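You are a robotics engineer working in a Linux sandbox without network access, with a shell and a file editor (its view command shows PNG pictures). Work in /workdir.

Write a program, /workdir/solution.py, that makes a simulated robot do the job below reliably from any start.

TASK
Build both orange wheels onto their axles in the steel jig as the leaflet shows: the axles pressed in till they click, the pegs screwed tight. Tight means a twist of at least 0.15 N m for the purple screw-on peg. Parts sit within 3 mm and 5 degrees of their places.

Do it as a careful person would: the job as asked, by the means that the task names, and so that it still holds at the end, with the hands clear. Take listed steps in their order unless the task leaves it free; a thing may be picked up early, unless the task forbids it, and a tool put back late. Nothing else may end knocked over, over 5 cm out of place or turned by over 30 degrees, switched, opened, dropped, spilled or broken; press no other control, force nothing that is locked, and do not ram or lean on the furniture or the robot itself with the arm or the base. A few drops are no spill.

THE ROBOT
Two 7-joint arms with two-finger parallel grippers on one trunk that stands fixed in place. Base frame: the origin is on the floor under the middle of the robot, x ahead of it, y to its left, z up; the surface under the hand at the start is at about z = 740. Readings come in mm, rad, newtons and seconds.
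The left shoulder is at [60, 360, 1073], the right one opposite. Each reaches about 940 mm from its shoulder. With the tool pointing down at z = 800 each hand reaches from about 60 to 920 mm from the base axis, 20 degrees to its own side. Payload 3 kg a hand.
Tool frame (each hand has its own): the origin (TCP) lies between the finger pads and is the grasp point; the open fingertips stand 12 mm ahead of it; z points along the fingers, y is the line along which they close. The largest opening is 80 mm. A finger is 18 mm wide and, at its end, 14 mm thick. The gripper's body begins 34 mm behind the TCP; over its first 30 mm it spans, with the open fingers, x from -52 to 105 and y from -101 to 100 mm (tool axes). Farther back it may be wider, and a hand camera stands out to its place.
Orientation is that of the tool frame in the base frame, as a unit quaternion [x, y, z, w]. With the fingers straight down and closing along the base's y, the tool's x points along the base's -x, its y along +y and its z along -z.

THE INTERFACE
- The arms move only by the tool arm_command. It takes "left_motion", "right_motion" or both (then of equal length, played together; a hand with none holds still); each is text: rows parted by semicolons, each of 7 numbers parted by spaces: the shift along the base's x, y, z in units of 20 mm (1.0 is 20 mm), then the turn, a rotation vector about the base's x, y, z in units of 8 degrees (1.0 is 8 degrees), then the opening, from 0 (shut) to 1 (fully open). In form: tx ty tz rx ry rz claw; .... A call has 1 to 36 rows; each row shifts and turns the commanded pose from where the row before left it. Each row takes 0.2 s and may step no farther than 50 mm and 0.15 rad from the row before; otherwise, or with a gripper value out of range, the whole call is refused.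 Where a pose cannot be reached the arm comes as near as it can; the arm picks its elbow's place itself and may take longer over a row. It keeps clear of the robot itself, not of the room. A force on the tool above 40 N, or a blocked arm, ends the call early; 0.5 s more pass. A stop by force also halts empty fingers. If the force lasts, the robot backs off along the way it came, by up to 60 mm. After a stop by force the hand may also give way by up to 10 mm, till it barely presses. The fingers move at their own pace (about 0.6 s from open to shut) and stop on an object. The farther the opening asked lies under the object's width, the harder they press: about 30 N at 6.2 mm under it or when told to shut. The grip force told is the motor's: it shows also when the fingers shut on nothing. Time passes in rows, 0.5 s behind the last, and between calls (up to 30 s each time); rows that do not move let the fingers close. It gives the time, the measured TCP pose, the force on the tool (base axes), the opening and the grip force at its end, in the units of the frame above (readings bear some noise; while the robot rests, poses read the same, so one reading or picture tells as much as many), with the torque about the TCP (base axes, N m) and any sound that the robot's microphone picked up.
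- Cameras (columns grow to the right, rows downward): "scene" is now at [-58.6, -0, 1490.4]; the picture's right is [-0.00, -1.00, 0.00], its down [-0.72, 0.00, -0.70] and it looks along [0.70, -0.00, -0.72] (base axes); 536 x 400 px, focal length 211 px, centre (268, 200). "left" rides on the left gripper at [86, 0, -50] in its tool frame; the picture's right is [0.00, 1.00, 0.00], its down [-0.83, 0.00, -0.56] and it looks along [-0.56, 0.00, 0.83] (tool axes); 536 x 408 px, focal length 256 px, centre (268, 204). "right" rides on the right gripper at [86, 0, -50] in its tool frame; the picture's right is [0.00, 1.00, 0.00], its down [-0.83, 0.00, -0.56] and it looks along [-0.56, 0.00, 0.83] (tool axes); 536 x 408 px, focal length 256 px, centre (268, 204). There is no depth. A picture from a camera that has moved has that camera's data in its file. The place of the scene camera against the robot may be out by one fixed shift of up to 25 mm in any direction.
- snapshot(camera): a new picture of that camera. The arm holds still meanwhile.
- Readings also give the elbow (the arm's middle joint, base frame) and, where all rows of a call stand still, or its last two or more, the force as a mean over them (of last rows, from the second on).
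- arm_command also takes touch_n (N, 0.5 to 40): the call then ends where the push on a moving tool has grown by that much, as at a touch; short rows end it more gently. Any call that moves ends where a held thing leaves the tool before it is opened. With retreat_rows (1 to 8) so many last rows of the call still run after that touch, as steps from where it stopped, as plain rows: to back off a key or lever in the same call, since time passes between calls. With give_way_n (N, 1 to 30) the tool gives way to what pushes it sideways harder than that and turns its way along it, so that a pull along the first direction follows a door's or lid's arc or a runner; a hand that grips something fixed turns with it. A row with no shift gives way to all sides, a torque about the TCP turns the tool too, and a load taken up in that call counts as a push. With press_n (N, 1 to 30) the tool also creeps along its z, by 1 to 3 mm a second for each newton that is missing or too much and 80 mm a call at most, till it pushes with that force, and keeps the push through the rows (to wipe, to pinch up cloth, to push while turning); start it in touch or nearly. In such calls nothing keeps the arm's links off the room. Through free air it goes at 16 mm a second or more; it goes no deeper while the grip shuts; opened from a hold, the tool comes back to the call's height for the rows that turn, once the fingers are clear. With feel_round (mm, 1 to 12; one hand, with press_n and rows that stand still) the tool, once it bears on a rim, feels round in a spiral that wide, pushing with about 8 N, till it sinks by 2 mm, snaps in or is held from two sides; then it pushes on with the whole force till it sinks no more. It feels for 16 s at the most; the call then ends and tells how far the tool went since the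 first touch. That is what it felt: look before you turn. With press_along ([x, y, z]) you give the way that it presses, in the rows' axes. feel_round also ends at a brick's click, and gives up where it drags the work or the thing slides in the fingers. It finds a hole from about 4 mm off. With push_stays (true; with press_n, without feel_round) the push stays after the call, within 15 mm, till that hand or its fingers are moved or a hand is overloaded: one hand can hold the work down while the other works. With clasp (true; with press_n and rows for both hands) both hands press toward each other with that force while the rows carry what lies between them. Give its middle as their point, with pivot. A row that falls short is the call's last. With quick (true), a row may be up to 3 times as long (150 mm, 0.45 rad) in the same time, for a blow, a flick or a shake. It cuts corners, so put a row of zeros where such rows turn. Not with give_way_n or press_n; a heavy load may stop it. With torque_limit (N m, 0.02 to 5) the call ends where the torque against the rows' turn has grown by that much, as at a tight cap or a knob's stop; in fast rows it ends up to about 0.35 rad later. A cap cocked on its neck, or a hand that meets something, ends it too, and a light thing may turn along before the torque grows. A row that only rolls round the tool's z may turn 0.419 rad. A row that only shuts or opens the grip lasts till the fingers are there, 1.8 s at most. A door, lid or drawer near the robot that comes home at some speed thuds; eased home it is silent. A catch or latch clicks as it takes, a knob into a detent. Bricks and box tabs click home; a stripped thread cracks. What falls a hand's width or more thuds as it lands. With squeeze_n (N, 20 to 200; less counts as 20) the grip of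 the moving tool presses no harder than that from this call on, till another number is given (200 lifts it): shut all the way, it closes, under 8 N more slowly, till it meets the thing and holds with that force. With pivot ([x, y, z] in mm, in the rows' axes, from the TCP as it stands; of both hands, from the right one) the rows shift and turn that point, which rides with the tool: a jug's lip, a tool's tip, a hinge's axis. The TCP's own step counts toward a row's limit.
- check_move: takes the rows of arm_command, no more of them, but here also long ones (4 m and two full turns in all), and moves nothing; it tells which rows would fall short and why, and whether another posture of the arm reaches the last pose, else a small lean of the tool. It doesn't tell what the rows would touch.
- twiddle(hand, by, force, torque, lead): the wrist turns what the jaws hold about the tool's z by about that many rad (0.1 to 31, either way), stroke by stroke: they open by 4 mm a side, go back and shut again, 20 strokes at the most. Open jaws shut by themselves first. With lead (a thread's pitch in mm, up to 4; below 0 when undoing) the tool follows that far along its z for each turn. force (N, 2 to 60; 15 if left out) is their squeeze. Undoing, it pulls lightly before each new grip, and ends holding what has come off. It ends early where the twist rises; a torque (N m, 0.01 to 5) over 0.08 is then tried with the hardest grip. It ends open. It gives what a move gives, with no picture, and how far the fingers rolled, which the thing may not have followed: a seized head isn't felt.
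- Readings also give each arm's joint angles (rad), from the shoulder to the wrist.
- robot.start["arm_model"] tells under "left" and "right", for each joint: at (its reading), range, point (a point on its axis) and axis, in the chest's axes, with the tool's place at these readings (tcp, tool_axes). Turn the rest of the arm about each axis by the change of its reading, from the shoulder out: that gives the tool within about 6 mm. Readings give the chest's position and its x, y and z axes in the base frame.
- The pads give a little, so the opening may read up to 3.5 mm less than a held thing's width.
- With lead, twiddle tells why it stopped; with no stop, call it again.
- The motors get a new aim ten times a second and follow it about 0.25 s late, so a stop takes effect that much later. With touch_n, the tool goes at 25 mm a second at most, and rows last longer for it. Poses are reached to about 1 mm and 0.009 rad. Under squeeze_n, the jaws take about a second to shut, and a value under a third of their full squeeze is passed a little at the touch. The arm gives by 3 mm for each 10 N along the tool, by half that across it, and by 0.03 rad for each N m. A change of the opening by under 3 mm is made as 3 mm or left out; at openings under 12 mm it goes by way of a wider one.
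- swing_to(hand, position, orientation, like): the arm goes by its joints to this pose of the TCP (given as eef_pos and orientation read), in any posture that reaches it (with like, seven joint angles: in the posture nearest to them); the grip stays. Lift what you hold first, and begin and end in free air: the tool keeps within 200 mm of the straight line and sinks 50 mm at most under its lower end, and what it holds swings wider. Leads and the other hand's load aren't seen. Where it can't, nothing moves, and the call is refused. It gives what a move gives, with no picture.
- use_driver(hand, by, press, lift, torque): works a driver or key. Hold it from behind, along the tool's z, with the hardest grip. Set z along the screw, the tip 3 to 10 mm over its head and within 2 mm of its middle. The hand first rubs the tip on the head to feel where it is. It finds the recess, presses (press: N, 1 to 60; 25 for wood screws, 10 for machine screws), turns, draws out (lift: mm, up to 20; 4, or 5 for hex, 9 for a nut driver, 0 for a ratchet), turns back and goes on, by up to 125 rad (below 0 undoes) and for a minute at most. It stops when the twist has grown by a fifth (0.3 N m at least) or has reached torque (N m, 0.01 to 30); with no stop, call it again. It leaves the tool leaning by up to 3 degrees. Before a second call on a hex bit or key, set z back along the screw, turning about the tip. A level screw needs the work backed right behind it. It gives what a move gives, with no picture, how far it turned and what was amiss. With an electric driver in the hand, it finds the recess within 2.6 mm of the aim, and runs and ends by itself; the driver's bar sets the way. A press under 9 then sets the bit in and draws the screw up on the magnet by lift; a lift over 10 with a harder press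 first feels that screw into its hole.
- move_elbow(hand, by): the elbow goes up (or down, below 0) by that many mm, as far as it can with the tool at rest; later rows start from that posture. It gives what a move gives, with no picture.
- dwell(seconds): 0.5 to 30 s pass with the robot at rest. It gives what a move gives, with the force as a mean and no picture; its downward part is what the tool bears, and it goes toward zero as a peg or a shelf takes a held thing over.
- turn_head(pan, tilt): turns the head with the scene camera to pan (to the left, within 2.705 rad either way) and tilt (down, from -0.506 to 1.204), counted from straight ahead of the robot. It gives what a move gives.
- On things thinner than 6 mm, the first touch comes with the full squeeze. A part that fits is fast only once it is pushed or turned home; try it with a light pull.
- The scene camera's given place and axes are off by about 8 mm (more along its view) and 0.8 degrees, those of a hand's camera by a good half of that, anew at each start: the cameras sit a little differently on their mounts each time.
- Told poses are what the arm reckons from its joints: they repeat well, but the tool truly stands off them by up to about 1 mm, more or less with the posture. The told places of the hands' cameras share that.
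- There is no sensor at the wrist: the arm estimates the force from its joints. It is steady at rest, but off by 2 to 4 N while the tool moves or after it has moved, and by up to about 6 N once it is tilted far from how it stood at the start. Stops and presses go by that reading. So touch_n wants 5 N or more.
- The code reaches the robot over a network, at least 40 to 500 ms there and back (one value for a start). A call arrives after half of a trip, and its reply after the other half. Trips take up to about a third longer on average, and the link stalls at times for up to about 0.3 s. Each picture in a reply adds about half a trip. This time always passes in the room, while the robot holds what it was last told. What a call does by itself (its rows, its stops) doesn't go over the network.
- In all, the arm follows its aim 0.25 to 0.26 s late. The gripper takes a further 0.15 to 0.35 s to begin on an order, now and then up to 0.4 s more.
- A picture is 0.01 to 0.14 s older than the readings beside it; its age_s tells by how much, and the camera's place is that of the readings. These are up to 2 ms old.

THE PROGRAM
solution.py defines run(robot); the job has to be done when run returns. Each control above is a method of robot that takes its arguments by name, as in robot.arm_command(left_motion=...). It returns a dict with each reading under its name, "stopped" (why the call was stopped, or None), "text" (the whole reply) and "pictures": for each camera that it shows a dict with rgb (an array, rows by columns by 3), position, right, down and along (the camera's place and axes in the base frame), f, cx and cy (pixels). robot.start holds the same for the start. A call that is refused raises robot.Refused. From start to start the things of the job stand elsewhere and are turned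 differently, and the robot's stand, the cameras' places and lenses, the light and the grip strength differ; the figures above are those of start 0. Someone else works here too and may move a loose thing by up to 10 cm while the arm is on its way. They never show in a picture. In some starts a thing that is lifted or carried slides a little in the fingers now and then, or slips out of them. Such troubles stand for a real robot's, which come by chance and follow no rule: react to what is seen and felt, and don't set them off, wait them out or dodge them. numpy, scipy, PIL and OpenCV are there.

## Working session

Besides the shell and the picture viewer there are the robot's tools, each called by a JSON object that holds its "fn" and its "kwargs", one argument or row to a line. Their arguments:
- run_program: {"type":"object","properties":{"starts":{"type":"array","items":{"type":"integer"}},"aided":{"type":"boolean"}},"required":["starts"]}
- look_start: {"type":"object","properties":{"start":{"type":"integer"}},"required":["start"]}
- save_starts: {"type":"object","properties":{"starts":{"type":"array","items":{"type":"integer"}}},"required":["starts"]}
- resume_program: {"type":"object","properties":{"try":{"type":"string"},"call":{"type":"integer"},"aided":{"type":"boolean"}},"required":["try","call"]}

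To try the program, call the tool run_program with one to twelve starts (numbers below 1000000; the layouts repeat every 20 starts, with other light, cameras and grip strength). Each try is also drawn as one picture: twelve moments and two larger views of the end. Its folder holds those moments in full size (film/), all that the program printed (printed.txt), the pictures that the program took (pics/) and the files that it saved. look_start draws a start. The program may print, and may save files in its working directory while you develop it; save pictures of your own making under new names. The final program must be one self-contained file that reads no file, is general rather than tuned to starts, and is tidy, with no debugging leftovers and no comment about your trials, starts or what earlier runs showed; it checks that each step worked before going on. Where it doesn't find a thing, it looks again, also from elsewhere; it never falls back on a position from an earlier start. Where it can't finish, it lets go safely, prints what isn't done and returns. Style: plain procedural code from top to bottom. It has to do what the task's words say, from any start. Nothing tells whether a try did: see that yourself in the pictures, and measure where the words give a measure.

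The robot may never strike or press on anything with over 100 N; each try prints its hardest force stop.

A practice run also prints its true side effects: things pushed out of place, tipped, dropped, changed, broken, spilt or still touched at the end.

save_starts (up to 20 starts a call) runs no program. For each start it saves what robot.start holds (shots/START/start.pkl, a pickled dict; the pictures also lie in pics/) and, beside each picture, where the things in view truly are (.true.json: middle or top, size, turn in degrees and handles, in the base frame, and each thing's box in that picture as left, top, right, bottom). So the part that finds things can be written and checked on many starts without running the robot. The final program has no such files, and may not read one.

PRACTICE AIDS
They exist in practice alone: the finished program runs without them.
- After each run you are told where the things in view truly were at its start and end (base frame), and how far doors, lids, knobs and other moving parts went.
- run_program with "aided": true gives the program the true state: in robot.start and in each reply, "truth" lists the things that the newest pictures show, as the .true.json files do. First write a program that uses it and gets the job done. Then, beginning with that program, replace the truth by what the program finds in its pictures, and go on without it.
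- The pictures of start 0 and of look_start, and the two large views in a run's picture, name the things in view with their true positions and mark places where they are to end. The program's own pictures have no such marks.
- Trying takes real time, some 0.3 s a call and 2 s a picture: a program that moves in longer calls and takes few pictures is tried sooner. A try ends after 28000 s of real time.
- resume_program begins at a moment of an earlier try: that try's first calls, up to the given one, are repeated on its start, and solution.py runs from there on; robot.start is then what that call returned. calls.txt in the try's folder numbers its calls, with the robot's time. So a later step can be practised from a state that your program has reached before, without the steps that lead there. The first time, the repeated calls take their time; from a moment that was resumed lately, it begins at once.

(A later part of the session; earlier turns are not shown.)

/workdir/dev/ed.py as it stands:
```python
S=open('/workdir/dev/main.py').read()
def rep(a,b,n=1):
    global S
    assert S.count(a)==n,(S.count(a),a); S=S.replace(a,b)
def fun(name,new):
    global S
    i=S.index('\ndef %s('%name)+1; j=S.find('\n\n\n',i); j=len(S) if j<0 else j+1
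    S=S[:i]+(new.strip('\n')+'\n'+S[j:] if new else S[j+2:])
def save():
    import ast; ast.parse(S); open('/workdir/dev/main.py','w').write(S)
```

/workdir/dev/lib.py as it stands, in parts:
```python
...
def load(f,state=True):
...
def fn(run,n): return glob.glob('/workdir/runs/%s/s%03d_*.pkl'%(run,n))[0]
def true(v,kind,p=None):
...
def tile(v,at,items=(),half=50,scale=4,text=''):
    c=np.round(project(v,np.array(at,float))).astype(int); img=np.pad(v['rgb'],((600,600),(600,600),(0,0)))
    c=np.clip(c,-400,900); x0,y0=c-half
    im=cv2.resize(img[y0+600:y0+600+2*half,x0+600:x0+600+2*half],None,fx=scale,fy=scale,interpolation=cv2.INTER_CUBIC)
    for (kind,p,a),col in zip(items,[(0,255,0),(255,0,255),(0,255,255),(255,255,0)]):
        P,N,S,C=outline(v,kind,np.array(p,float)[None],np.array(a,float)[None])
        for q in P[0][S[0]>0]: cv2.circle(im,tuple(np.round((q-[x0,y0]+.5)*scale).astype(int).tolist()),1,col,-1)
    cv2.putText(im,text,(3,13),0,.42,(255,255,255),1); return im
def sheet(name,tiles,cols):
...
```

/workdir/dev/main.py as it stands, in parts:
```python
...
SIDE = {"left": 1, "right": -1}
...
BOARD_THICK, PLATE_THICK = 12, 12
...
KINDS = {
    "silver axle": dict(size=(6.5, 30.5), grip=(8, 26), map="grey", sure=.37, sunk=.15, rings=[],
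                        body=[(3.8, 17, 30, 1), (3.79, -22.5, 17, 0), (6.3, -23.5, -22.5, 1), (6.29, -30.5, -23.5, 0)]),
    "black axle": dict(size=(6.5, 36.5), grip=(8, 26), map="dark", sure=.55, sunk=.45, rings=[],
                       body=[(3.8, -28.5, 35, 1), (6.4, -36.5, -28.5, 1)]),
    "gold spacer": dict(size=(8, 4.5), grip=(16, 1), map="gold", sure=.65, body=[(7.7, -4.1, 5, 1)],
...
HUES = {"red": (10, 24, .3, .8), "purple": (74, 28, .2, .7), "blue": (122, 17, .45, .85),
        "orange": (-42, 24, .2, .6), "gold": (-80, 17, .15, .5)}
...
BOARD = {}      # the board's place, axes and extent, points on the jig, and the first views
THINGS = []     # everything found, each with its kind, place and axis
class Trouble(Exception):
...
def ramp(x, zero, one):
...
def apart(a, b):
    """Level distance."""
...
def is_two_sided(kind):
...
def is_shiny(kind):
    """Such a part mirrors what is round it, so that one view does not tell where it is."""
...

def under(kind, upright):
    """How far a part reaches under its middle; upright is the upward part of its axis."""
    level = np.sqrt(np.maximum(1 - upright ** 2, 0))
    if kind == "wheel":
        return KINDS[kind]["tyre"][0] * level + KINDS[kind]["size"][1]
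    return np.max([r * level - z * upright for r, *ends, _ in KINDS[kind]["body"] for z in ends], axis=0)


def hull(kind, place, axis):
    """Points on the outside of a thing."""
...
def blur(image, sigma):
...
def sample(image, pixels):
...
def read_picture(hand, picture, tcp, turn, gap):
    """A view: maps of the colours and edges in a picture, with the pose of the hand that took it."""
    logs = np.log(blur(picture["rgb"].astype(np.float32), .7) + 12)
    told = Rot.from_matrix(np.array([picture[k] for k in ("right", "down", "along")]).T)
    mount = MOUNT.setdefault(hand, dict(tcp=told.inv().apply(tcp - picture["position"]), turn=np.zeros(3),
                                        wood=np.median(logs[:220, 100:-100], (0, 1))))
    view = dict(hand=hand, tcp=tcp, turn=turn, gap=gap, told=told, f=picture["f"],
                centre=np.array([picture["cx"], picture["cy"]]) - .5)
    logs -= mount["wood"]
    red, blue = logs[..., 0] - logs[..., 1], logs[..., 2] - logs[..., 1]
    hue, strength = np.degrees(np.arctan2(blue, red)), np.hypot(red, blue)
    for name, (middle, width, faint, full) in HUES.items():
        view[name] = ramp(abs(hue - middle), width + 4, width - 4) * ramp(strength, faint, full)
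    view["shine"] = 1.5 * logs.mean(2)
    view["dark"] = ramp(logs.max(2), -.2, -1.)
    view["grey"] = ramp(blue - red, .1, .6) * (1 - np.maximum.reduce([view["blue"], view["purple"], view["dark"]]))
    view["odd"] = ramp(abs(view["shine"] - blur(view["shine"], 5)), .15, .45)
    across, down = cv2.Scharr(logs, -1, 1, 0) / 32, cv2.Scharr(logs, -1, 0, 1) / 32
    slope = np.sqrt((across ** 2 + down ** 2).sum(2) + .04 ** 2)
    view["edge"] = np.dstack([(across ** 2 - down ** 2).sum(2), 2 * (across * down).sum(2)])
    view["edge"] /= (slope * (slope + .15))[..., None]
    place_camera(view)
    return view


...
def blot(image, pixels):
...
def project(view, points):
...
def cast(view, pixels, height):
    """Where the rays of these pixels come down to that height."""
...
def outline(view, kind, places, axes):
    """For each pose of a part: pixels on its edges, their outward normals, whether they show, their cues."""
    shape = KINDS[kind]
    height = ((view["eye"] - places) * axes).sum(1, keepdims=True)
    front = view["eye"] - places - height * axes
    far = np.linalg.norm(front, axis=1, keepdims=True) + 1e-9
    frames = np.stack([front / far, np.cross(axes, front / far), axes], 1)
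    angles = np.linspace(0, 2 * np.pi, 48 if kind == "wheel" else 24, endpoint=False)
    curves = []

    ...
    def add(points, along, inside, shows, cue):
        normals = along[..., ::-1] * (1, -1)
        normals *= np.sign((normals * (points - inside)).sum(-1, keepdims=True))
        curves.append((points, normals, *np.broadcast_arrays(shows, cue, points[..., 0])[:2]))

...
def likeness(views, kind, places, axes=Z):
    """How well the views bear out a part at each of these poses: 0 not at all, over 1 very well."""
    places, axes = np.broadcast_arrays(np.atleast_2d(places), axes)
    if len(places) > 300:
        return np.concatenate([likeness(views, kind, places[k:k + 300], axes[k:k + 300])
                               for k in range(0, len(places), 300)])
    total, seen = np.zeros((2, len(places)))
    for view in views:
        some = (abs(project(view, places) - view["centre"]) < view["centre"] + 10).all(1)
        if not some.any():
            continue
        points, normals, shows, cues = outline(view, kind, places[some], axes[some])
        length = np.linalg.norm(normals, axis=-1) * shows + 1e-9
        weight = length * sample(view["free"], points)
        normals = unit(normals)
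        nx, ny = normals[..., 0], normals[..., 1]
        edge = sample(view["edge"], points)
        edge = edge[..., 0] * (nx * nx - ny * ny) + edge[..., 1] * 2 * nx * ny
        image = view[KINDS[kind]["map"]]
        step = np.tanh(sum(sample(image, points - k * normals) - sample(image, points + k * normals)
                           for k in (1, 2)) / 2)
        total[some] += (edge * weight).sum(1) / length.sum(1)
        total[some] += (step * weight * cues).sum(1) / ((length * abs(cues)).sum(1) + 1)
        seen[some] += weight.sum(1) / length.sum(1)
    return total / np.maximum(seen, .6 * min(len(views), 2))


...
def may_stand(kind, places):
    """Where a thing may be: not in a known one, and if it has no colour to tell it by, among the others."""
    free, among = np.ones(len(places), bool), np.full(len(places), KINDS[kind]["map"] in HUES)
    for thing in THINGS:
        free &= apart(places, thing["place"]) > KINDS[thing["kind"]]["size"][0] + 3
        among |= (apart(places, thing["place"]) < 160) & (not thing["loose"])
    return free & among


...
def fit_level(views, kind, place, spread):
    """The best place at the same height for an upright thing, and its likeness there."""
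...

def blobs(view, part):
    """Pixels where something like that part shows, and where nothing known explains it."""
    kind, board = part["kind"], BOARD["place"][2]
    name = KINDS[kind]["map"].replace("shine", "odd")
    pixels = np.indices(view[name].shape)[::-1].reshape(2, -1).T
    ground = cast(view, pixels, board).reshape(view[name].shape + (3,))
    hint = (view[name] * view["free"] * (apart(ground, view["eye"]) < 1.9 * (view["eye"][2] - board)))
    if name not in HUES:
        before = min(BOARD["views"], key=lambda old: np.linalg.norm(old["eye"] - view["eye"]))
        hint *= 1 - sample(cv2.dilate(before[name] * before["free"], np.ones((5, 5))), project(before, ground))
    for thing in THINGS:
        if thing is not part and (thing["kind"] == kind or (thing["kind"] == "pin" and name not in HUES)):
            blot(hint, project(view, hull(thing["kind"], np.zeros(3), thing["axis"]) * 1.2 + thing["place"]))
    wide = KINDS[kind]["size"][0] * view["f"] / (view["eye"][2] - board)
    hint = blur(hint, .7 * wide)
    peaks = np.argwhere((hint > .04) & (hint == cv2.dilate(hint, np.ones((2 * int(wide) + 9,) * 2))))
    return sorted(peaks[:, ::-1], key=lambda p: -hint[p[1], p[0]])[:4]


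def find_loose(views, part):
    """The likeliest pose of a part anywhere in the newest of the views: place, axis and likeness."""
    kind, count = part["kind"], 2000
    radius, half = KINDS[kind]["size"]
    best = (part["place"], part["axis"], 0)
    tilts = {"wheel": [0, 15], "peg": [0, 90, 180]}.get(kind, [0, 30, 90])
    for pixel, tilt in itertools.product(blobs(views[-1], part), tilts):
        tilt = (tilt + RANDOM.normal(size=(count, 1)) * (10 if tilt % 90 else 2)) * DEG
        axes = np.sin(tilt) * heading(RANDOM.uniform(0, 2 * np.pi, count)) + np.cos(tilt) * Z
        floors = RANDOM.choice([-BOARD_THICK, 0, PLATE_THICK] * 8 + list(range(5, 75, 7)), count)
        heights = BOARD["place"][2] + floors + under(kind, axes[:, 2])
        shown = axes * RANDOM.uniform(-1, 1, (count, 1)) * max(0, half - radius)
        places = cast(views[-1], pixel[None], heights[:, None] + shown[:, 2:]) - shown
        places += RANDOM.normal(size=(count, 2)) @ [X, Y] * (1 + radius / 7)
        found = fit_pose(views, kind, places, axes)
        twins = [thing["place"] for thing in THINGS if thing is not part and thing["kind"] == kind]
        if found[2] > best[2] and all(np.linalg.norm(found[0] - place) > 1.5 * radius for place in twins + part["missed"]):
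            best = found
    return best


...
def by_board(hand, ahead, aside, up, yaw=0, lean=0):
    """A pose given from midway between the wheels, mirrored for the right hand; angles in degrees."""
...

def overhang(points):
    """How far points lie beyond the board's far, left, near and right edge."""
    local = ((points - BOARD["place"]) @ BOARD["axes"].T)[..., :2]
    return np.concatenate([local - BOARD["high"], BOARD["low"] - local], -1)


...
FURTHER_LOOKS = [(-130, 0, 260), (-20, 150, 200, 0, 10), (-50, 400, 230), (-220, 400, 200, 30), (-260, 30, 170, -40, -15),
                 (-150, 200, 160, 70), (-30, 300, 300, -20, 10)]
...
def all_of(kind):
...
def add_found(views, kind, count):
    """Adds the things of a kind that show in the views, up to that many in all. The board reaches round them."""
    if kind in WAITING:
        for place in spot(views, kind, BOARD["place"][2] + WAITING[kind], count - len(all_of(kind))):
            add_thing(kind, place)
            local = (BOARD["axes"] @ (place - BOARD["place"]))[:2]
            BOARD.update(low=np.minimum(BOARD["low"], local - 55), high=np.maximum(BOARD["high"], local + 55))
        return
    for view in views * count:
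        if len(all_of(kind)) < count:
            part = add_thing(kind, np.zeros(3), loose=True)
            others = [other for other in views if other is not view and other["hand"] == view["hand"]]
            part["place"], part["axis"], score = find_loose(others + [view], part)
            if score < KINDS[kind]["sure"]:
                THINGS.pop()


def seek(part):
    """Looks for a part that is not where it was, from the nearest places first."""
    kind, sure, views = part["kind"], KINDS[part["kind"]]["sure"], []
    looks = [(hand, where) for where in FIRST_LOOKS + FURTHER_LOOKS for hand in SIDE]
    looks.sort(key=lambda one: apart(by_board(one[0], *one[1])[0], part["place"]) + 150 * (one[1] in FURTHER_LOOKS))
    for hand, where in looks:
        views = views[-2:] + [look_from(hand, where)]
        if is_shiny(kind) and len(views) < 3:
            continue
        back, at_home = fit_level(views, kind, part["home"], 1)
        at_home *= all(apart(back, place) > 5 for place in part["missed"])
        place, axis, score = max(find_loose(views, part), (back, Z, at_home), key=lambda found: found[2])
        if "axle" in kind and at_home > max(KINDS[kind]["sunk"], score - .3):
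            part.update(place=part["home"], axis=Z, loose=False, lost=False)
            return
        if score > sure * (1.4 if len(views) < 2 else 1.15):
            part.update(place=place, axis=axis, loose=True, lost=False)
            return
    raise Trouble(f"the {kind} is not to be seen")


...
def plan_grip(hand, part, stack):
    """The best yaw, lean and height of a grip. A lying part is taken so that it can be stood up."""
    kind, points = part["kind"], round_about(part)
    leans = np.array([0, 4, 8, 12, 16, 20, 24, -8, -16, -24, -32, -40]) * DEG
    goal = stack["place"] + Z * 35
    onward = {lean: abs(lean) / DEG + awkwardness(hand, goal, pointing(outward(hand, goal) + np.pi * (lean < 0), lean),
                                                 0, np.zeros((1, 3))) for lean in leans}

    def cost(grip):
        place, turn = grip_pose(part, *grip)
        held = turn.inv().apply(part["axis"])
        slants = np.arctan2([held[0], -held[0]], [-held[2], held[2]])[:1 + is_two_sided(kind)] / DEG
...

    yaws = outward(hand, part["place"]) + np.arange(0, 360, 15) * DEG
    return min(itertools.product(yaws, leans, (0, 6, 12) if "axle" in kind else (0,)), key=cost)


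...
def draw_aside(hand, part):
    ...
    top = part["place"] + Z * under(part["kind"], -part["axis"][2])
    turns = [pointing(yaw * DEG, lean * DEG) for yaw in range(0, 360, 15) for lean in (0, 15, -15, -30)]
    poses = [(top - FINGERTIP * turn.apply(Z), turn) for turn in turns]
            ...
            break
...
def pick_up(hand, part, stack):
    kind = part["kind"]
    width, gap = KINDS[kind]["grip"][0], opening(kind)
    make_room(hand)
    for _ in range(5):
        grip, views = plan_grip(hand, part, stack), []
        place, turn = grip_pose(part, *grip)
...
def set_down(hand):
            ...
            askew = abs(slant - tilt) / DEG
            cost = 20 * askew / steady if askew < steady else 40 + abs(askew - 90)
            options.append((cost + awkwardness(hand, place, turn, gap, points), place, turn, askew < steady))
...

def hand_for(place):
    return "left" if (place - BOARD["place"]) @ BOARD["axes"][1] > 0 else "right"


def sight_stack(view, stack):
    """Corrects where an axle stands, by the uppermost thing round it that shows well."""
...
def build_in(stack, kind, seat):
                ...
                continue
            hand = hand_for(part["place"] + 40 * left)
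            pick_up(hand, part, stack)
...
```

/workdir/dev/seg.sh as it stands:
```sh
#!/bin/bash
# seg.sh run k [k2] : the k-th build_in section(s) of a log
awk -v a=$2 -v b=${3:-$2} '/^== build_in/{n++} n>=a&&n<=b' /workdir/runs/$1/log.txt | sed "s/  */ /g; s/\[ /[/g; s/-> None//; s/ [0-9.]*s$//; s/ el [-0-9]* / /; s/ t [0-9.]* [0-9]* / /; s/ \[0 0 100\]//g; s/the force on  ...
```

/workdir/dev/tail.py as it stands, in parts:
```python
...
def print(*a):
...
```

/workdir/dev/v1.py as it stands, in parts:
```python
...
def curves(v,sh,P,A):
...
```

```bash
cd /workdir/dev && export OMP_NUM_THREADS=1 OPENBLAS_NUM_THREADS=1 && cat > t8.py <<'E'
from lib import *
tiles=[]
for run,ns in (('014_start64',(14,16,17,18)),('014_start66',(14,17,18)),('014_start71',(14,17,18)),('014_start67',(14,17))):
    for n in ns:
        v=load(fn(run,n)); t=true(v,'silver axle')
        if not t: continue
        p,tilt=t[0]; part=all_of('silver axle')[0]
        tiles.append(tile(v,p,[('silver axle',part['place'],part['axis'])]*(v['tag']!='lookfrom'),half=60,scale=2,text='%s %d %s'%(run[-2:],n,v['tag'])))
        w=dict(v,rgb=np.dstack([(v['grey']*255).astype(np.uint8)]*3)); tiles.append(tile(w,p,[],half=60,scale=2))
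sheet('sil1',tiles,6)
E
python t8.py; W=200 ./seg.sh 014_start64 1 | grep "find_loose\|locate\|# seek" | head -8 | sed 's/<silver axle [^>]*>)//'
```

```text
 # locate ((v13)  -> True <silver axle [701. -173.4 781.8]> 0.37 TRUE [701. -174. 782.5] tilt 0
 # find_loose ((v14 v15 v16)  -> ([786.8 -193. 745.7] [-0.1 -1. 0. ] 0.42)
 # find_loose ((v15 v16 v17)  -> ([743.6 -383.5 813.5] [0.4 -0.9 -0. ] 0.44)
 # seek (  <silver axle [743.6 -383.5 813.5] [41 -91 -1]>TRUE [676. -92. 757.] tilt 93
 # find_loose ((v18 v19)  -> ([802.8 -483.6 769. ] [0.3 -1. -0. ] 0.28)
 # find_loose ((v20 v21 v22)  -> ([786.4 -201.7 756.8] [0. 1. -0.] 0.32)
 # find_loose ((v21 v22 v23)  -> ([632.8 -546.1 835.8] [0.3 0.4 0.9] 0.16)
 # find_loose ((v22 v23 v24)  -> ([718.6 -555.8 787.2] [-0.2 1. 0. ] 0.15)
```

View /workdir/pics/sil1.png

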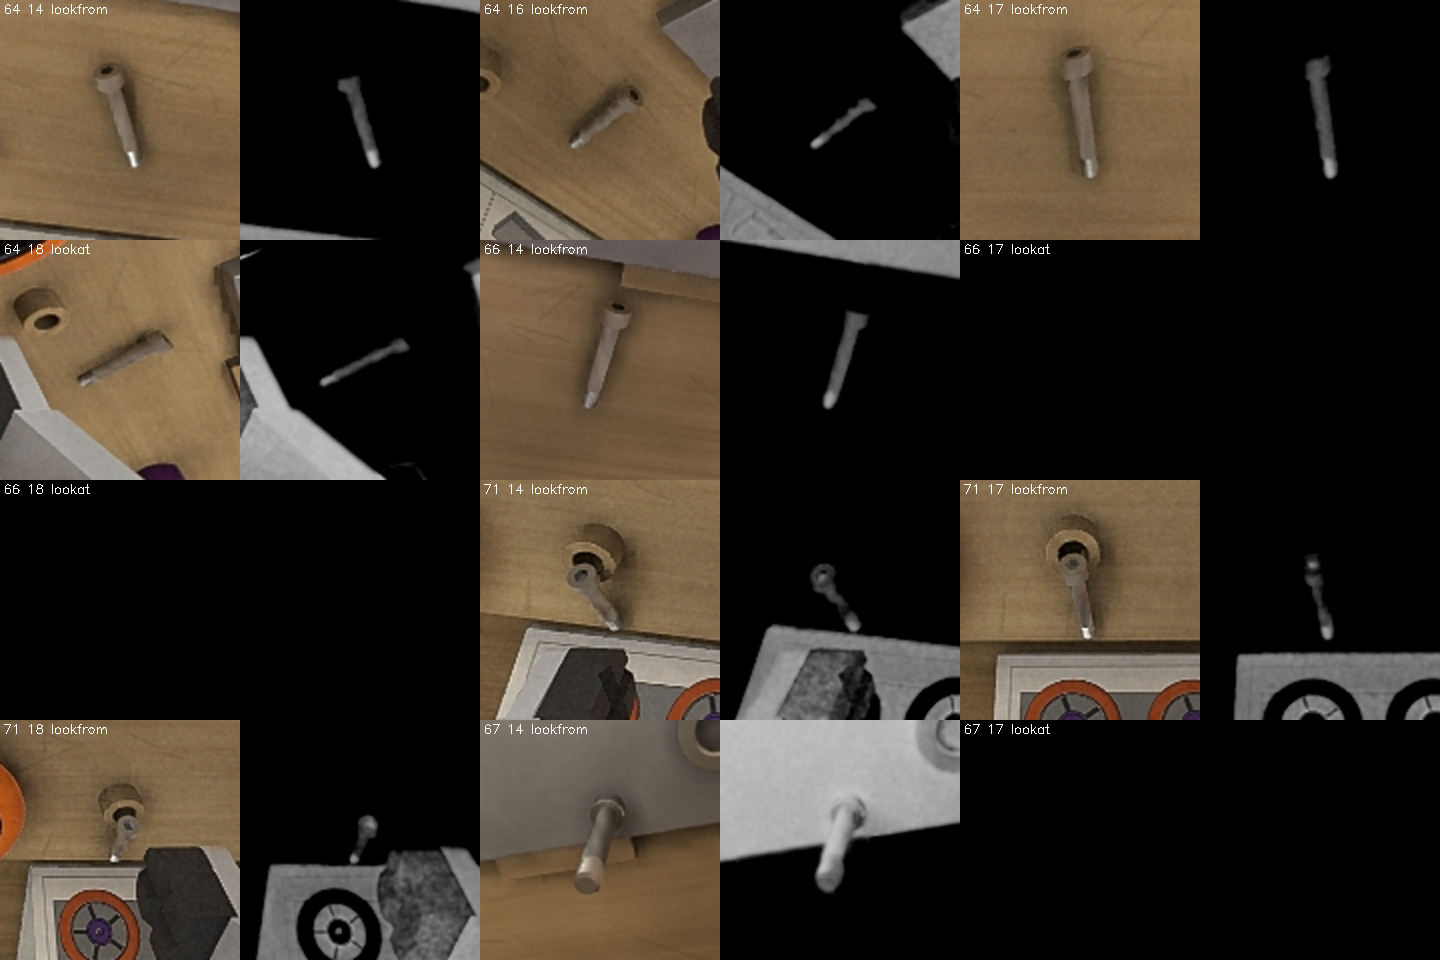

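```bash
cd /workdir/dev && W=200 ./seg.sh 014_start65 2 | sed -n 13,42p | cut -c1-175; echo; W=200 ./seg.sh 014_start70 2 | grep -v "^ # find" | sed -n 13,34p | cut -c1-160
```

```text
PRINT The black axle for the black axle: dropped.
== seek (<black axle [777.3 120.7 877.1]>)
63 l [753.1 146.2 902.1] e [-0.6 0.1 0.6] F [1.0, 1.1, 1.6] g 80.0 
 # find_loose ((v22) <black axle [777.3 120.7 877.1]>) -> ([809.8 119.8 765.9] [1. 0. -0.1] 1.12)
 # seek (<black axle [777.3 120.7 877.1]>)  <black axle [809.8 119.8 765.9] [100 1 -9]>TRUE [815. 117. 757.5] tilt 92
65 l [671.7 406.1 921.7] e [-0.4 0.5 0.2] F [-0.5, 0.8, 2.6] g 80.0 
 # plan_grip (right <black axle [809.8 119.8 765.9] [100 1 -9]> <black [716.7 17. ]>) -> (1.62 -0.70 0)
== draw_aside (right <black axle [809.8 119.8 765.9] [100 1 -9]>)
66 r [795.8 96.4 917.8] e [-8.2 -24.9 111.9] F [1.1, -0.7, -0.2] g 0.0 
67 r [795.3 97.6 917.8] e [-8.7 -23.7 111.9] F [1.3, -0.9, -1.1] g 0.0 
PRINT The black axle for the black axle: the arm does not get there.
== seek (<black axle [809.8 119.8 765.9] [100 1 -9]>)
68 r [675.8 -233.3 921.6] e [-0.1 1.1 0.1] F [0.3, -0.7, 0.6] g 0.0 
69 l [754.3 146.9 902. ] e [0.6 0.8 0.5] F [0.6, 0.5, -1.2] g 80.0 
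 # find_loose ((v23) <black axle [809.8 119.8 765.9] [100 1 -9]>) -> ([786.6 124.9 788.2] [0. 0.2 1. ] 0.86)
 # seek (<black axle [809.8 119.8 765.9] [100 1 -9]>)  <black axle [786.6 124.9 788.2] [0 23 97]>TRUE [815. 117. 757.5] tilt 92
71 l [672.2 406.2 921.6] e [0.1 0.6 0.1] F [1.5, 1.3, 0.2] g 80.0 
 # plan_grip (right <black axle [786.6 124.9 788.2] [0 23 97]> <black [716.7 17. ]>) -> (3.73 -0.70 12)
== draw_aside (right <black axle [786.6 124.9 788.2] [0 23 97]>)
72 r [780.7 124.1 853.4] e [-0.7 2.2 -0.1] F [-0.7, -0.3, 0.1] g 0.0 
73 r {touch_n: 5} [780.9 123.2 828.5] e [-0.3 0.6 0.1] F [-1.0, 0.3, 1.1] g 0.0 
74 r {press_n: 5} [800.2 130.7 817.9] e [-13.9 -3.9 -10.5] F [-0.6, -1.3, -0.4] g 0.0 
75 r [800.7 130.7 837.6] e [0.5 0. -0.3] F [-0.9, -0.3, -0.7] g 0.0 
 # draw_aside (right <black axle [786.6 124.9 788.2] [0 23 97]>) 
PRINT The black axle for the black axle: it lay where the fingers had no room.
== seek (<black axle [786.6 124.9 788.2] [0 23 97]>)
76 r [674.6 -235.1 922.2] e [-1.3 -0.7 0.7] F [1.1, 1.1, -0.1] g 0.0 
77 l [753.3 146.5 901.3] e [-0.4 0.4 -0.2] F [-1.5, 0.4, 0.5] g 80.0 
 # find_loose ((v24) <black axle [786.6 124.9 788.2] [0 23 97]>) -> ([816.4 117.9 756.9] [1. 0. -0.] 1.19)
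 # seek (<black axle [786.6 124.9 788.2] [0 23 97]>)  <black axle [816.4 117.9 756.9] [100 3 -3]>TRUE [815. 117. 757.5] tilt 92

== seek (<black axle [572.4 -122. 876.8]>)
139 l [528.1 258.5 922. ] e [-0.3 0.3 0.6] F [0.1, 0.8, 0.8] g 12.0 
140 r [606.9 -122.1 901.5] e [0. 0. 0.1] F [0.9, -0.1, -0.9] g 79.6 
142 r [525.4 -381.7 921.7] e [-0.4 0.1 0.3] F [0.1, -0.2, -1.4] g 79.6 
143 l [607.5 -2.4 901.8] e [0.1 -0.3 0.4] F [-1.5, -0.3, 1.2] g 80.1 
145 l [527.9 257.9 921.4] e [-0.5 -0.3 -0. ] F [0.5, 0.4, -0.1] g 80.1 
146 r [595.9 -311.5 886.7] e [-0.2 0.6 0.3] F [1.3, 0.5, -0.9] g 79.6 
148 r [525.5 -382.3 921.5] e [-0.3 -0.5 0.1] F [-0.2, 1.2, 0.0] g 79.6 
149 l [566.8 -62. 1011.5] e [-0.3 -0. 0.1] F [-0.5, 0.7, 1.2] g 80.1 
151 l [528.8 258.1 922.1] e [0.4 -0.1 0.7] F [-0.3, 1.0, -0.3] g 80.1 
152 r [567.4 -61.6 1011.5] e [0.3 0.4 0.1] F [-1.0, -0.4, -0.8] g 79.6 
154 r [546.9 -332.2 941.2] e [0.9 -0.3 -0.2] F [-0.5, -0.8, -0.4] g 79.6 
 # seek (<black axle [572.4 -122. 876.8]>)  <black axle [775.4 -109.9 745.2] [6 100 -2]>TRUE [776. -111. 745.] tilt 92
 # plan_grip (right <black axle [775.4 -109.9 745.2] [6 100 -2]> <black [566.1 -133.7]>) -> (0.34 0.00 0)
156 r [777.2 -96.6 842.1] e [1.1 -0.1 0. ] F [0.0, -1.0, -1.0] g 69.7 
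158 r [778.6 -95.6 824.3] e [2.5 0.9 17.2] F [0.4, -0.4, -2.4] g 44.7 the force on the tool passed its limit at 40 N (the readings
159 r [775.8 -97.2 822.3] e [-0.3 -0.7 15.2] F [-0.3, -0.3, -0.1] g 44.7 the force on the tool passed its limit at 40 N (the readings
PRINT The black axle for the black axle: the arm does not get there.
 # plan_grip (right <black axle [775.4 -109.9 745.2] [6 100 -2]> <black [566.1 -133.7]>) -> (0.34 0.28 0)
160 r [776.2 -96.1 844.5] e [0.1 0.4 0.4] F [0.4, -2.2, -0.9] g 69.7 
162 r [777. -96.6 823.8] e [0.9 -0.1 14.7] F [0.2, -1.0, 0.2] g 44.7 the force on the tool passed its limit at 40 N (the readings
163 r [775.5 -97.3 820.6] e [-0.6 -0.8 11.5] F [-0.8, -1.0, -2.5] g 44.7 the force on the tool passed its limit at 40 N (the readings
```

```bash
cd /workdir/dev && export OMP_NUM_THREADS=1 OPENBLAS_NUM_THREADS=1 && cp main.py main_014.py && python - <<'E'
from ed import *
rep('''view["grey"] = ramp(blue - red, .1, .6) *''','''view["grey"] = np.tanh(2.5 * ramp(blue - red, .08, .6)) *''')
rep('''    """For each pose of a part: pixels on its edges, their outward normals, whether they show, their cues."""''',
'''    """For each pose of a part: pixels on its edges and on its axis, outward normals, what shows, and the cues."""''')
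rep('''        curves.append((points, normals, *np.broadcast_arrays(shows, cue, points[..., 0])[:2]))''',
'''        curves.append((*np.broadcast_arrays(points, inside), normals, *np.broadcast_arrays(shows, cue, points[..., 0])[:2]))''')
rep('''points, normals, shows, cues = outline(''','''points, middles, normals, shows, cues = outline(''')
rep('''        step = np.tanh(sum(sample(image, points - k * normals) - sample(image, points + k * normals)
                           for k in (1, 2)) / 2)
''','''        if kind == "silver axle":       # it is grey along its crest only
            step = sample(image, middles) - np.maximum(*(sample(image, middles + k * (points - middles)) for k in (1.4, -1.4)))
        else:
            step = np.tanh(sum(sample(image, points - k * normals) - sample(image, points + k * normals) for k in (1, 2)) / 2)
''')
rep('''body=[(3.8, 17, 30, 1), (3.79, -22.5, 17, 0), (6.3, -23.5, -22.5, 1), (6.29, -30.5, -23.5, 0)]),''','''body=[(3.8, 17, 30, 1), (3.79, -22.5, 17, .4), (6.3, -30.5, -22.5, .2)]),''')
rep('''    hint = (view[name] * view["free"] * (apart(ground, view["eye"]) < 1.9 * (view["eye"][2] - board)))
    if name not in HUES:
        before = min(BOARD["views"], key=lambda old: np.linalg.norm(old["eye"] - view["eye"]))
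        hint *= 1 - sample(cv2.dilate(before[name] * before["free"], np.ones((5, 5))), project(before, ground))
''','''    hint = view[name] * view["free"] * (apart(ground, view["eye"]) < 1.9 * (view["eye"][2] - board))
    if name not in HUES:
        before = min(BOARD["views"], key=lambda old: np.linalg.norm(old["eye"] - view["eye"]))
        hint = np.maximum(0, hint - sample(cv2.dilate(before[name], np.ones((5, 5))), project(before, ground)))
''')
save()
E
sed -i 's/P,N,S,C=outline/P,M,N,S,C=outline/' lib.py
cat > t8.py <<'E'
from lib import *
from multiprocessing import Pool
def one(a):
    run,K,n0=a
    load(fn(run,n0)); BOARD['views']=[load(fn(run,k),False) for k in range(3,13)]
    part=all_of(K)[0]; part['missed']=[]; o=''
    V=[]
    for n in range(n0,n0+40):
        try: f=fn(run,n)
        except IndexError: break
        if 'puton' in f: break
        if 'lookfrom' in f:
            v=load(f,False)
            if min(apart(v['tcp'],b['tcp'])+abs(v['tcp'][2]-b['tcp'][2]) for b in BOARD['views'])<5 and all(apart(v['tcp'],b['tcp'])>5 for b in V): V.append(v)
        if len(V)==5: break
    p,tilt=sum([true(v,K) for v in V],[])[0]
    for k in range(3,len(V)+1):
        vs=V[k-3:k]; f=find_loose(vs,part)
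        o+='\n   %s %s %.2f home %.2f blobs %d %s'%(f[0]-p,f[1],f[2],fit_level(vs,K,part['home'],1)[1],len(blobs(vs[-1],part)),np.array([likeness([v],K,f[0],f[1])[0] for v in vs]))
    return '%s %s %s'%(run,p,tilt)+o
S='silver axle'
for o in Pool(2).imap(one,[('014_start%d'%s,S,14) for s in (62,63,64,66,67,68,69,70,71)]): print(o)
E
python t8.py
```

```text
014_start62 [ 751.  -124.   782.5] 0
   [ 0.4  0.3 76.1] [0. 0. 1.] 0.00 home 0.40 blobs 0 [ 0.1 -0.2  0. ]
014_start63 [726.  -83.  782.5] 0
   [-0.5 -0.2 -0.7] [0. 0. 1.] 0.66 home -0.06 blobs 1 [0.7 0.6 0. ]
   [-0.6 -0.6 -0.6] [0. 0. 1.] 0.66 home -0.06 blobs 2 [0.6 0.  0.7]
014_start64 [676. -92. 757.] 93
   [-7.1 -2.   0.8] [ 0.9  0.3 -0. ] 0.67 home -0.04 blobs 1 [0.7 0.6 0.6]
   [-15.5 -12.4 101.2] [0. 0. 1.] 0.00 home -0.04 blobs 0 [-0.1 -0.   0. ]
   [0.1 0.9 0.5] [ 0.9  0.3 -0. ] 0.89 home -0.05 blobs 1 [0.9 0.  0.9]
014_start66 [659.  58. 757.] 93
   [-32.6  -5.4 102.1] [0. 0. 1.] 0.00 home -0.03 blobs 0 [-0.  -0.2  0. ]
   [-0.4  0.1  1.3] [ 1. -0. -0.] 0.96 home -0.05 blobs 1 [0.9 0.  1.1]
   [-0.5  1.4  0.6] [ 1. -0. -0.] 0.92 home -0.07 blobs 2 [0.  1.1 0.8]
014_start67 [692.   62.  794.5] 0
   [ 0.3 -1.8 69.6] [0. 0. 1.] 0.00 home -0.04 blobs 0 [-0. -0.  0.]
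   [ 0.3 -1.8 69.6] [0. 0. 1.] 0.00 home -0.06 blobs 0 [-0.  0.  0.]
   [ 0.3 -1.8 69.6] [0. 0. 1.] 0.00 home -0.07 blobs 0 [0. 0. 0.]
014_start68 [797.  -66.  798.5] 0
   [-15.4  -9.8  -8.9] [-0.6 -0.4  0.7] 0.35 home -0.01 blobs 1 [0.2 0.2 1. ]
   [ -2.7  -0.3 -23.4] [-0.6 -0.5  0.6] 0.52 home -0.04 blobs 1 [0.5 0.8 0.5]
   [-12.8  12.9 -13.4] [-0.6  0.6  0.5] 0.48 home 0.05 blobs 1 [0.  0.1 0.9]
014_start69 [812.  -64.  757.5] 93
   [ 0.  -0.3  0.9] [ 0.9  0.4 -0. ] 0.93 home -0.04 blobs 1 [1.  0.9 0.9]
   [-35.5  16.8 102. ] [0. 0. 1.] 0.00 home -0.06 blobs 0 [-0.2  0.   0. ]
   [0.3 0.2 0.2] [ 0.9  0.4 -0. ] 0.92 home -0.08 blobs 1 [0.9 0.  0.9]
014_start70 [584. -41. 769.] 93
   [-11.7  35.6  89.4] [0. 0. 1.] 0.00 home -0.03 blobs 0 [-0.  0.  0.]
   [-11.7  35.6  89.4] [0. 0. 1.] 0.00 home -0.05 blobs 0 [0. 0. 0.]
   [-11.7  35.6  89.4] [0. 0. 1.] 0.00 home -0.05 blobs 0 [0. 0. 0.]
014_start71 [ 729. -221.  766.] 111
   [-38.5  -9.8  23.5] [-0.7 -0.3  0.7] 0.34 home -0.02 blobs 2 [0.1 0.1 0.9]
   [-31.6 -11.7  25.8] [-0.4 -0.4  0.8] 0.42 home -0.02 blobs 1 [0.1 0.6 0.7]
   [-35.7  16.4  23.3] [-0.5  0.7  0.5] 0.37 home -0.00 blobs 1 [0.  0.1 0.7]
```

```bash
cd /workdir/dev && export OMP_NUM_THREADS=1 OPENBLAS_NUM_THREADS=1 && python - <<'E'
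from ed import *
fun('blobs','''
def blobs(view, part):
    """Pixels where something like that part shows, and where nothing known explains it."""
    kind, board = part["kind"], BOARD["place"][2]
    name = KINDS[kind]["map"]
    pixels = np.indices(view[name].shape)[::-1].reshape(2, -1).T
    ground = cast(view, pixels, board).reshape(view[name].shape + (3,))
    hint = view[name]
    if name not in HUES:                # with no colour to tell it by, only what is new in the view counts
        before = min(BOARD["views"], key=lambda old: np.linalg.norm(old["eye"] - view["eye"]))
        hint = np.max([view[key] - sample(cv2.dilate(before[key], np.ones((5, 5))), project(before, ground))
                       for key in (("grey", "odd") if is_shiny(kind) else (name,))], axis=0, initial=0)
    hint = hint * view["free"] * (apart(ground, view["eye"]) < 1.9 * (view["eye"][2] - board))
    for thing in THINGS:
        if thing is not part and (thing["kind"] == kind or (name not in HUES and "holder" != thing["kind"])):
            blot(hint, project(view, hull(thing["kind"], np.zeros(3), thing["axis"]) * 1.2 + thing["place"]))
    wide = KINDS[kind]["size"][0] * view["f"] / (view["eye"][2] - board)
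    hint = blur(hint, .7 * wide)
    peaks = np.argwhere((hint > .04) & (hint == cv2.dilate(hint, np.ones((2 * int(wide) + 9,) * 2))))
    return sorted(peaks[:, ::-1], key=lambda p: -hint[p[1], p[0]])[:4]
''')
rep('''    kind, count = part["kind"], 2000
''','''    kind = part["kind"]
    count = 8000 if "axle" in kind else 2000
''')
rep('''.get(kind, [0, 30, 90])''','''.get(kind, [0, 30, 90] if is_two_sided(kind) else [0, 20, 75, 90, 105])''')
rep('''RANDOM.choice([-BOARD_THICK, 0, PLATE_THICK] * 8 + list(range(5, 75, 7)), count)''','''RANDOM.choice([-BOARD_THICK, 0, 0, PLATE_THICK] * 6 + [*range(2, 20, 2), *range(16, 75, 7)], count)''')
save()
E
time python t8.py
```

```text
014_start62 [ 751.  -124.   782.5] 0
   [ 0.4  0.3 76.1] [0. 0. 1.] 0.00 home 0.40 blobs 0 [ 0.1 -0.2  0. ]
014_start63 [726.  -83.  782.5] 0
   [-0.5 -0.2 -0.8] [0. 0. 1.] 0.66 home -0.06 blobs 2 [0.7 0.6 0. ]
   [-0.7 -0.7 -0.5] [0. 0. 1.] 0.66 home -0.07 blobs 4 [0.6 0.  0.7]
014_start64 [676. -92. 757.] 93
   [-0.2  0.5  0.8] [ 0.9  0.3 -0. ] 0.89 home -0.04 blobs 2 [1.  0.9 0.9]
   [-42.9 -93.   75.4] [ 0.5  0.7 -0.5] 0.44 home -0.04 blobs 1 [0.  0.8 0. ]
   [0.1 0.9 0.5] [ 0.9  0.3 -0. ] 0.89 home -0.05 blobs 2 [0.9 0.  0.9]
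014_start66 [659.  58. 757.] 93
   [  23.9 -120.6   31.8] [-0.6  0.4  0.7] 0.13 home -0.03 blobs 1 [0.3 0.1 0.1]
   [-0.4  0.1  1.3] [ 1. -0. -0.] 0.96 home -0.03 blobs 2 [0.9 0.  1.1]
   [-0.5  1.3  0.6] [ 1. -0. -0.] 0.92 home -0.07 blobs 2 [0.  1.1 0.8]
014_start67 [692.   62.  794.5] 0
   [  46.  -234.7   46.7] [ 0.6 -0.6 -0.5] 0.48 home -0.02 blobs 1 [0.  1.1 0. ]
   [ 0.3 -1.8 69.6] [0. 0. 1.] 0.00 home -0.06 blobs 0 [-0.  0.  0.]
   [ 0.3 -1.8 69.6] [0. 0. 1.] 0.00 home -0.05 blobs 0 [0. 0. 0.]
014_start68 [797.  -66.  798.5] 0
   [-10.9 -10.4 -14.7] [ 0.5  0.6 -0.6] 0.41 home -0.01 blobs 1 [0.2 0.7 0.5]
   [ -3.   -0.4 -23.3] [-0.6 -0.5  0.6] 0.52 home -0.05 blobs 1 [0.4 0.8 0.5]
   [-12.8  12.8 -13.5] [-0.6  0.6  0.5] 0.48 home 0.04 blobs 2 [0.  0.1 0.9]
014_start69 [812.  -64.  757.5] 93
   [ 0.1 -0.3  0.9] [ 0.9  0.4 -0. ] 0.93 home -0.04 blobs 1 [1.  0.9 0.9]
   [110.5 -92.9   0.7] [ 0. -1.  0.] 0.34 home -0.05 blobs 2 [0.  0.3 0.5]
   [0.4 0.2 0.2] [ 0.9  0.4 -0. ] 0.92 home -0.06 blobs 3 [0.9 0.  0.9]
014_start70 [584. -41. 769.] 93
   [-11.7  35.6  89.4] [0. 0. 1.] 0.00 home -0.04 blobs 0 [-0.  0.  0.]
   [  57.3 -224.1   67.2] [-0.3  0.8  0.5] 0.26 home -0.05 blobs 1 [0.6 0.  0. ]
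   [-11.7  35.6  89.4] [0. 0. 1.] 0.00 home -0.05 blobs 0 [0. 0. 0.]
014_start71 [ 729. -221.  766.] 111
   [ 1.2 -0.2  0.9] [ 0.9  0.1 -0.4] 0.64 home -0.02 blobs 2 [0.8 0.6 0.7]
   [1.8 0.3 0.7] [ 0.9  0.1 -0.3] 0.62 home -0.02 blobs 1 [0.6 0.7 0.7]
   [ 2.  -0.1  0.5] [ 0.9  0.1 -0.3] 0.60 home -0.00 blobs 1 [0.7 0.7 0.6]
real	0m56.173s
user	1m46.842s
sys	0m0.415s
```

```bash
cd /workdir/dev && export OMP_NUM_THREADS=1 OPENBLAS_NUM_THREADS=1 && python - <<'E'
from ed import *
rep('''np.maximum(seen, .6 * min(len(views), 2))''','''np.maximum(seen, .6 * min(len(views), views_needed(kind)))''')
rep('''def under(kind, upright):''','''def views_needed(kind):
    return 3 if is_shiny(kind) and "grip" in KINDS[kind] or "axle" in kind else 2


def under(kind, upright):''')
rep('''    return 3 if is_shiny(kind) and "grip" in KINDS[kind] or "axle" in kind else 2''','''    return 3 if "axle" in kind else 2''')
save()
E
cat > t9.py <<'E'
from lib import *
K='silver axle'
for run,ns in (('014_start68',range(14,24)),('014_start63',range(14,25)),('012_start54',range(14,19)),('012_start47',(14,15)),('014_start67',range(14,17))):
    o=[]
    for n in ns:
        v=load(fn(run,n)); t=true(v,K)
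        if t: o.append('%d%s %.2f'%(n,v['tag'][4:5],fit_level([v],K,t[0][0],.7)[1]))
    print(run,o)
for run in sorted(glob.glob('/workdir/runs/014_*')):
    run=run.split('/')[-1]; load(glob.glob('/workdir/runs/%s/*_puton.pkl'%run)[0]); part=all_of(K)[0]
    own=sorted([load(fn(run,k),False) for k in range(3,13)],key=lambda v:apart(v['tcp'],part['home']))[:3]
    print('%.2f'%fit_level(own,K,part['home'],1)[1],end=' ')
E
python t9.py
```

```text
014_start68 ['14f 0.31', '15f 0.19', '16f 0.62', '17f 0.00', '18f 0.25', '19f 0.59', '20f 0.23', '21a 0.62', '22a 0.44', '23u 0.35']
014_start63 ['14f 0.74', '15f 0.60', '16f 0.73', '19f 0.00', '20f 0.64', '21f 0.73', '22a 0.63', '23a 0.72', '24u 0.75']
012_start54 ['14f 0.71', '15u 0.73', '16u 0.50', '17u 0.76', '18u 0.55']
012_start47 ['14f 0.70', '15u 0.44']
014_start67 ['14f 0.61', '15f 0.61', '16f 0.54']
0.40 0.38 0.38 0.33 Traceback (most recent call last):
  File "/workdir/dev/t9.py", line 10, in <module>
    run=run.split('/')[-1]; load(glob.glob('/workdir/runs/%s/*_puton.pkl'%run)[0]); part=all_of(K)[0]
                                 ~~~~~~~~~~~~~~~~~~~~~~~~~~~~~~~~~~~~~~~~~~~~~^^^
IndexError: list index out of range
```

```bash
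cd /workdir/dev && export OMP_NUM_THREADS=1 OPENBLAS_NUM_THREADS=1 && python - <<'E'
from ed import *
fun('views_needed','')
rep('''min(len(views), views_needed(kind))''','''min(len(views), 3 if "axle" in kind else 2)''')
fun('is_shiny','''
def is_plain(kind):
    """Whether a thing has no colour to tell it by."""
    return KINDS[kind]["map"] not in HUES
''')
rep('''np.full(len(places), KINDS[kind]["map"] in HUES)''','''np.full(len(places), not is_plain(kind))''')
rep('''not in a known one, and if it has no colour to tell it by, among the others.''','''not in a known one, and if it is plain, among the others.''')
fun('blobs','''
def blobs(view, part):
    """Pixels where something like that part shows, and where nothing known explains it."""
    kind, board = part["kind"], BOARD["place"][2]
    hint = view[KINDS[kind]["map"]]
    ground = cast(view, np.indices(hint.shape)[::-1].reshape(2, -1).T, board).reshape(hint.shape + (3,))
    if is_plain(kind):                  # then whatever the first views did not show will do
        before = min(BOARD["views"], key=lambda old: np.linalg.norm(old["eye"] - view["eye"]))
        hint = np.max([view[name] - sample(cv2.dilate(before[name], np.ones((5, 5))), project(before, ground))
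                       for name in ("grey", "odd", "dark")], axis=0, initial=0)
    hint = hint * view["free"] * (apart(ground, view["eye"]) < 1.9 * (view["eye"][2] - board))
    for thing in THINGS:
        if thing is not part and (thing["kind"] == kind or (is_plain(kind) and thing["kind"] != "holder")):
            blot(hint, project(view, hull(thing["kind"], np.zeros(3), thing["axis"]) * 1.2 + thing["place"]))
    wide = KINDS[kind]["size"][0] * view["f"] / (view["eye"][2] - board)
    hint = blur(hint, .7 * wide)
    peaks = np.argwhere((hint > .04) & (hint == cv2.dilate(hint, np.ones((2 * int(wide) + 9,) * 2))))
    return sorted(peaks[:, ::-1], key=lambda p: -hint[p[1], p[0]])[:4]
''')
rep('''        if is_shiny(kind) and len(views) < 3:''','''        if is_plain(kind) and len(views) < 3:''')
rep('''    looks.sort(key=lambda one: apart(by_board(one[0], *one[1])[0], part["place"]) + 150 * (one[1] in FURTHER_LOOKS))''',
'''    detour = 300 if is_plain(kind) else 150
    looks.sort(key=lambda one: apart(by_board(one[0], *one[1])[0], part["place"]) + detour * (one[1] in FURTHER_LOOKS))''')
rep('''    if score < KINDS[kind]["sure"]:
        (place, axis, score), near = find_loose(views, part), False
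        part.update(loose=True, lost=is_shiny(part["kind"]) or score < 1.15 * KINDS[part["kind"]]["sure"])
''','''    if score < KINDS[kind]["sure"]:
        (place, axis, score), near = find_loose(views, part), False
        part.update(loose=True, lost=is_plain(kind) or score < 1.15 * KINDS[kind]["sure"])
''')
# hand choice
rep('''    """The best yaw, lean and height of a grip. A lying part is taken so that it can be stood up."""''',
'''    """The best grip (yaw, lean and height) and what speaks against it. A lying part is taken so as to stand it up."""''')
rep('''    return min(itertools.product(yaws, leans, (0, 6, 12) if "axle" in kind else (0,)), key=cost)
''','''    grip = min(itertools.product(yaws, leans, (0, 6, 12) if "axle" in kind else (0,)), key=cost)
    return grip, cost(grip)


def choose_hand(part, stack):
    """The hand on the part's side; near the middle, the one that gets the better grip."""
    hands = {hand_for(part["place"] + aside * part["loose"] * BOARD["axes"][1]) for aside in (-130, 130)}
    return hands.pop() if len(hands) == 1 else min(SIDE, key=lambda hand: plan_grip(hand, part, stack)[1])
''')
rep('''        grip, views = plan_grip(hand, part, stack), []''','''        grip, views = plan_grip(hand, part, stack)[0], []''')
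rep('''hand = hand_for(part["place"] + 40 * left)''','''hand = choose_hand(part, stack)''')
rep('''def hand_for(place):
    return "left" if (place - BOARD["place"]) @ BOARD["axes"][1] > 0 else "right"


''','')
rep('''def overhang(points):''','''def hand_for(place):
    return "left" if (place - BOARD["place"]) @ BOARD["axes"][1] > 0 else "right"


def overhang(points):''')
rep('''for lean in (0, 15, -15, -30)]''','''for lean in (0, 15, -15, -30, -42)]''')
rep('''else 40 + abs(askew - 90)''','''else 40 + abs(askew - 90) + abs(abs(yaw) - 90)''')
save()
E
sed -n '/^def look_at/,/^def is_still_there/p' main.py | sed -n '1,8p;30,90p'
```

```text
def look_at(hand, part, place, turn, gap):
    """A view from that pose, or from as much higher as keeps the hand off the things round the part."""
    while not is_clear(place, turn, gap, part):
        place = place + Z * 10
    travel(hand, place, turn, gap)
    return look(hand)


def pick_up(hand, part, stack):
    kind = part["kind"]
    width, gap = KINDS[kind]["grip"][0], opening(kind)
    make_room(hand)
    for _ in range(5):
        grip, views = plan_grip(hand, part, stack)[0], []
        place, turn = grip_pose(part, *grip)
        if part["loose"] and (len(part["hindered"]) > 1 or not is_clear(place, turn, gap, part)):
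            draw_aside(hand, part)
            raise Trouble("it lay where the fingers had no room")
        part["hindered"].append(turn)
        if part["loose"]:
            twist = unfold(hand, place, turn)[6] - outward(hand, place) + SIDE[hand] * 45 * DEG
            views.append(look_at(hand, part, place + Z * 90, turn * Rot.from_rotvec(Z * np.sign(twist) * 60 * DEG), 70))
        views.append(look_at(hand, part, place + Z * 55, turn, max(gap, 45)))
        part["hindered"].pop()
        if not locate(views, part):
            continue
        place, turn = grip_pose(part, *grip)
        clear = part["place"][2] + under(kind, -part["axis"][2]) + FINGERTIP + 8
        move(hand, [(at_height(place, max(clear, place[2] + 8)), turn, gap)], 25, 2)
        if not part["loose"] or is_still_there(look(hand), part):
            break
    else:
        raise Trouble("it does not keep still")

    if move(hand, [(place, turn, gap)], 5, touch_n=6):
        if reading(hand, "eef_pos")[2] > place[2] + (2 if kind == "wheel" else 3.5):
            part["hindered"].append(turn)
            part["lost"] = len(part["hindered"]) > 1 and not part["loose"]
            raise Trouble("something is in the way of the hand")
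        shift(hand, Z * 1.5)
    set_jaws(hand, 0)
    if not -4.5 < reading(hand, "finger_gap") - width < 3:
        part["lost"] = True
        part["missed"] += [part["place"]] * int(reading(hand, "finger_gap") < 3)
        set_jaws(hand, gap)
        raise Trouble("the fingers did not close on it")
    tcp, turn = pose_of(hand)
    ARMS[hand]["load"] = dict(part=part, place=turn.inv().apply(part["place"] - tcp) * (1, 0, 1),
                              axis=unit(turn.inv().apply(part["axis"]) * (1, 0, 1)))
    part.update(missed=[], hindered=[])


def is_still_there(view, part):
```

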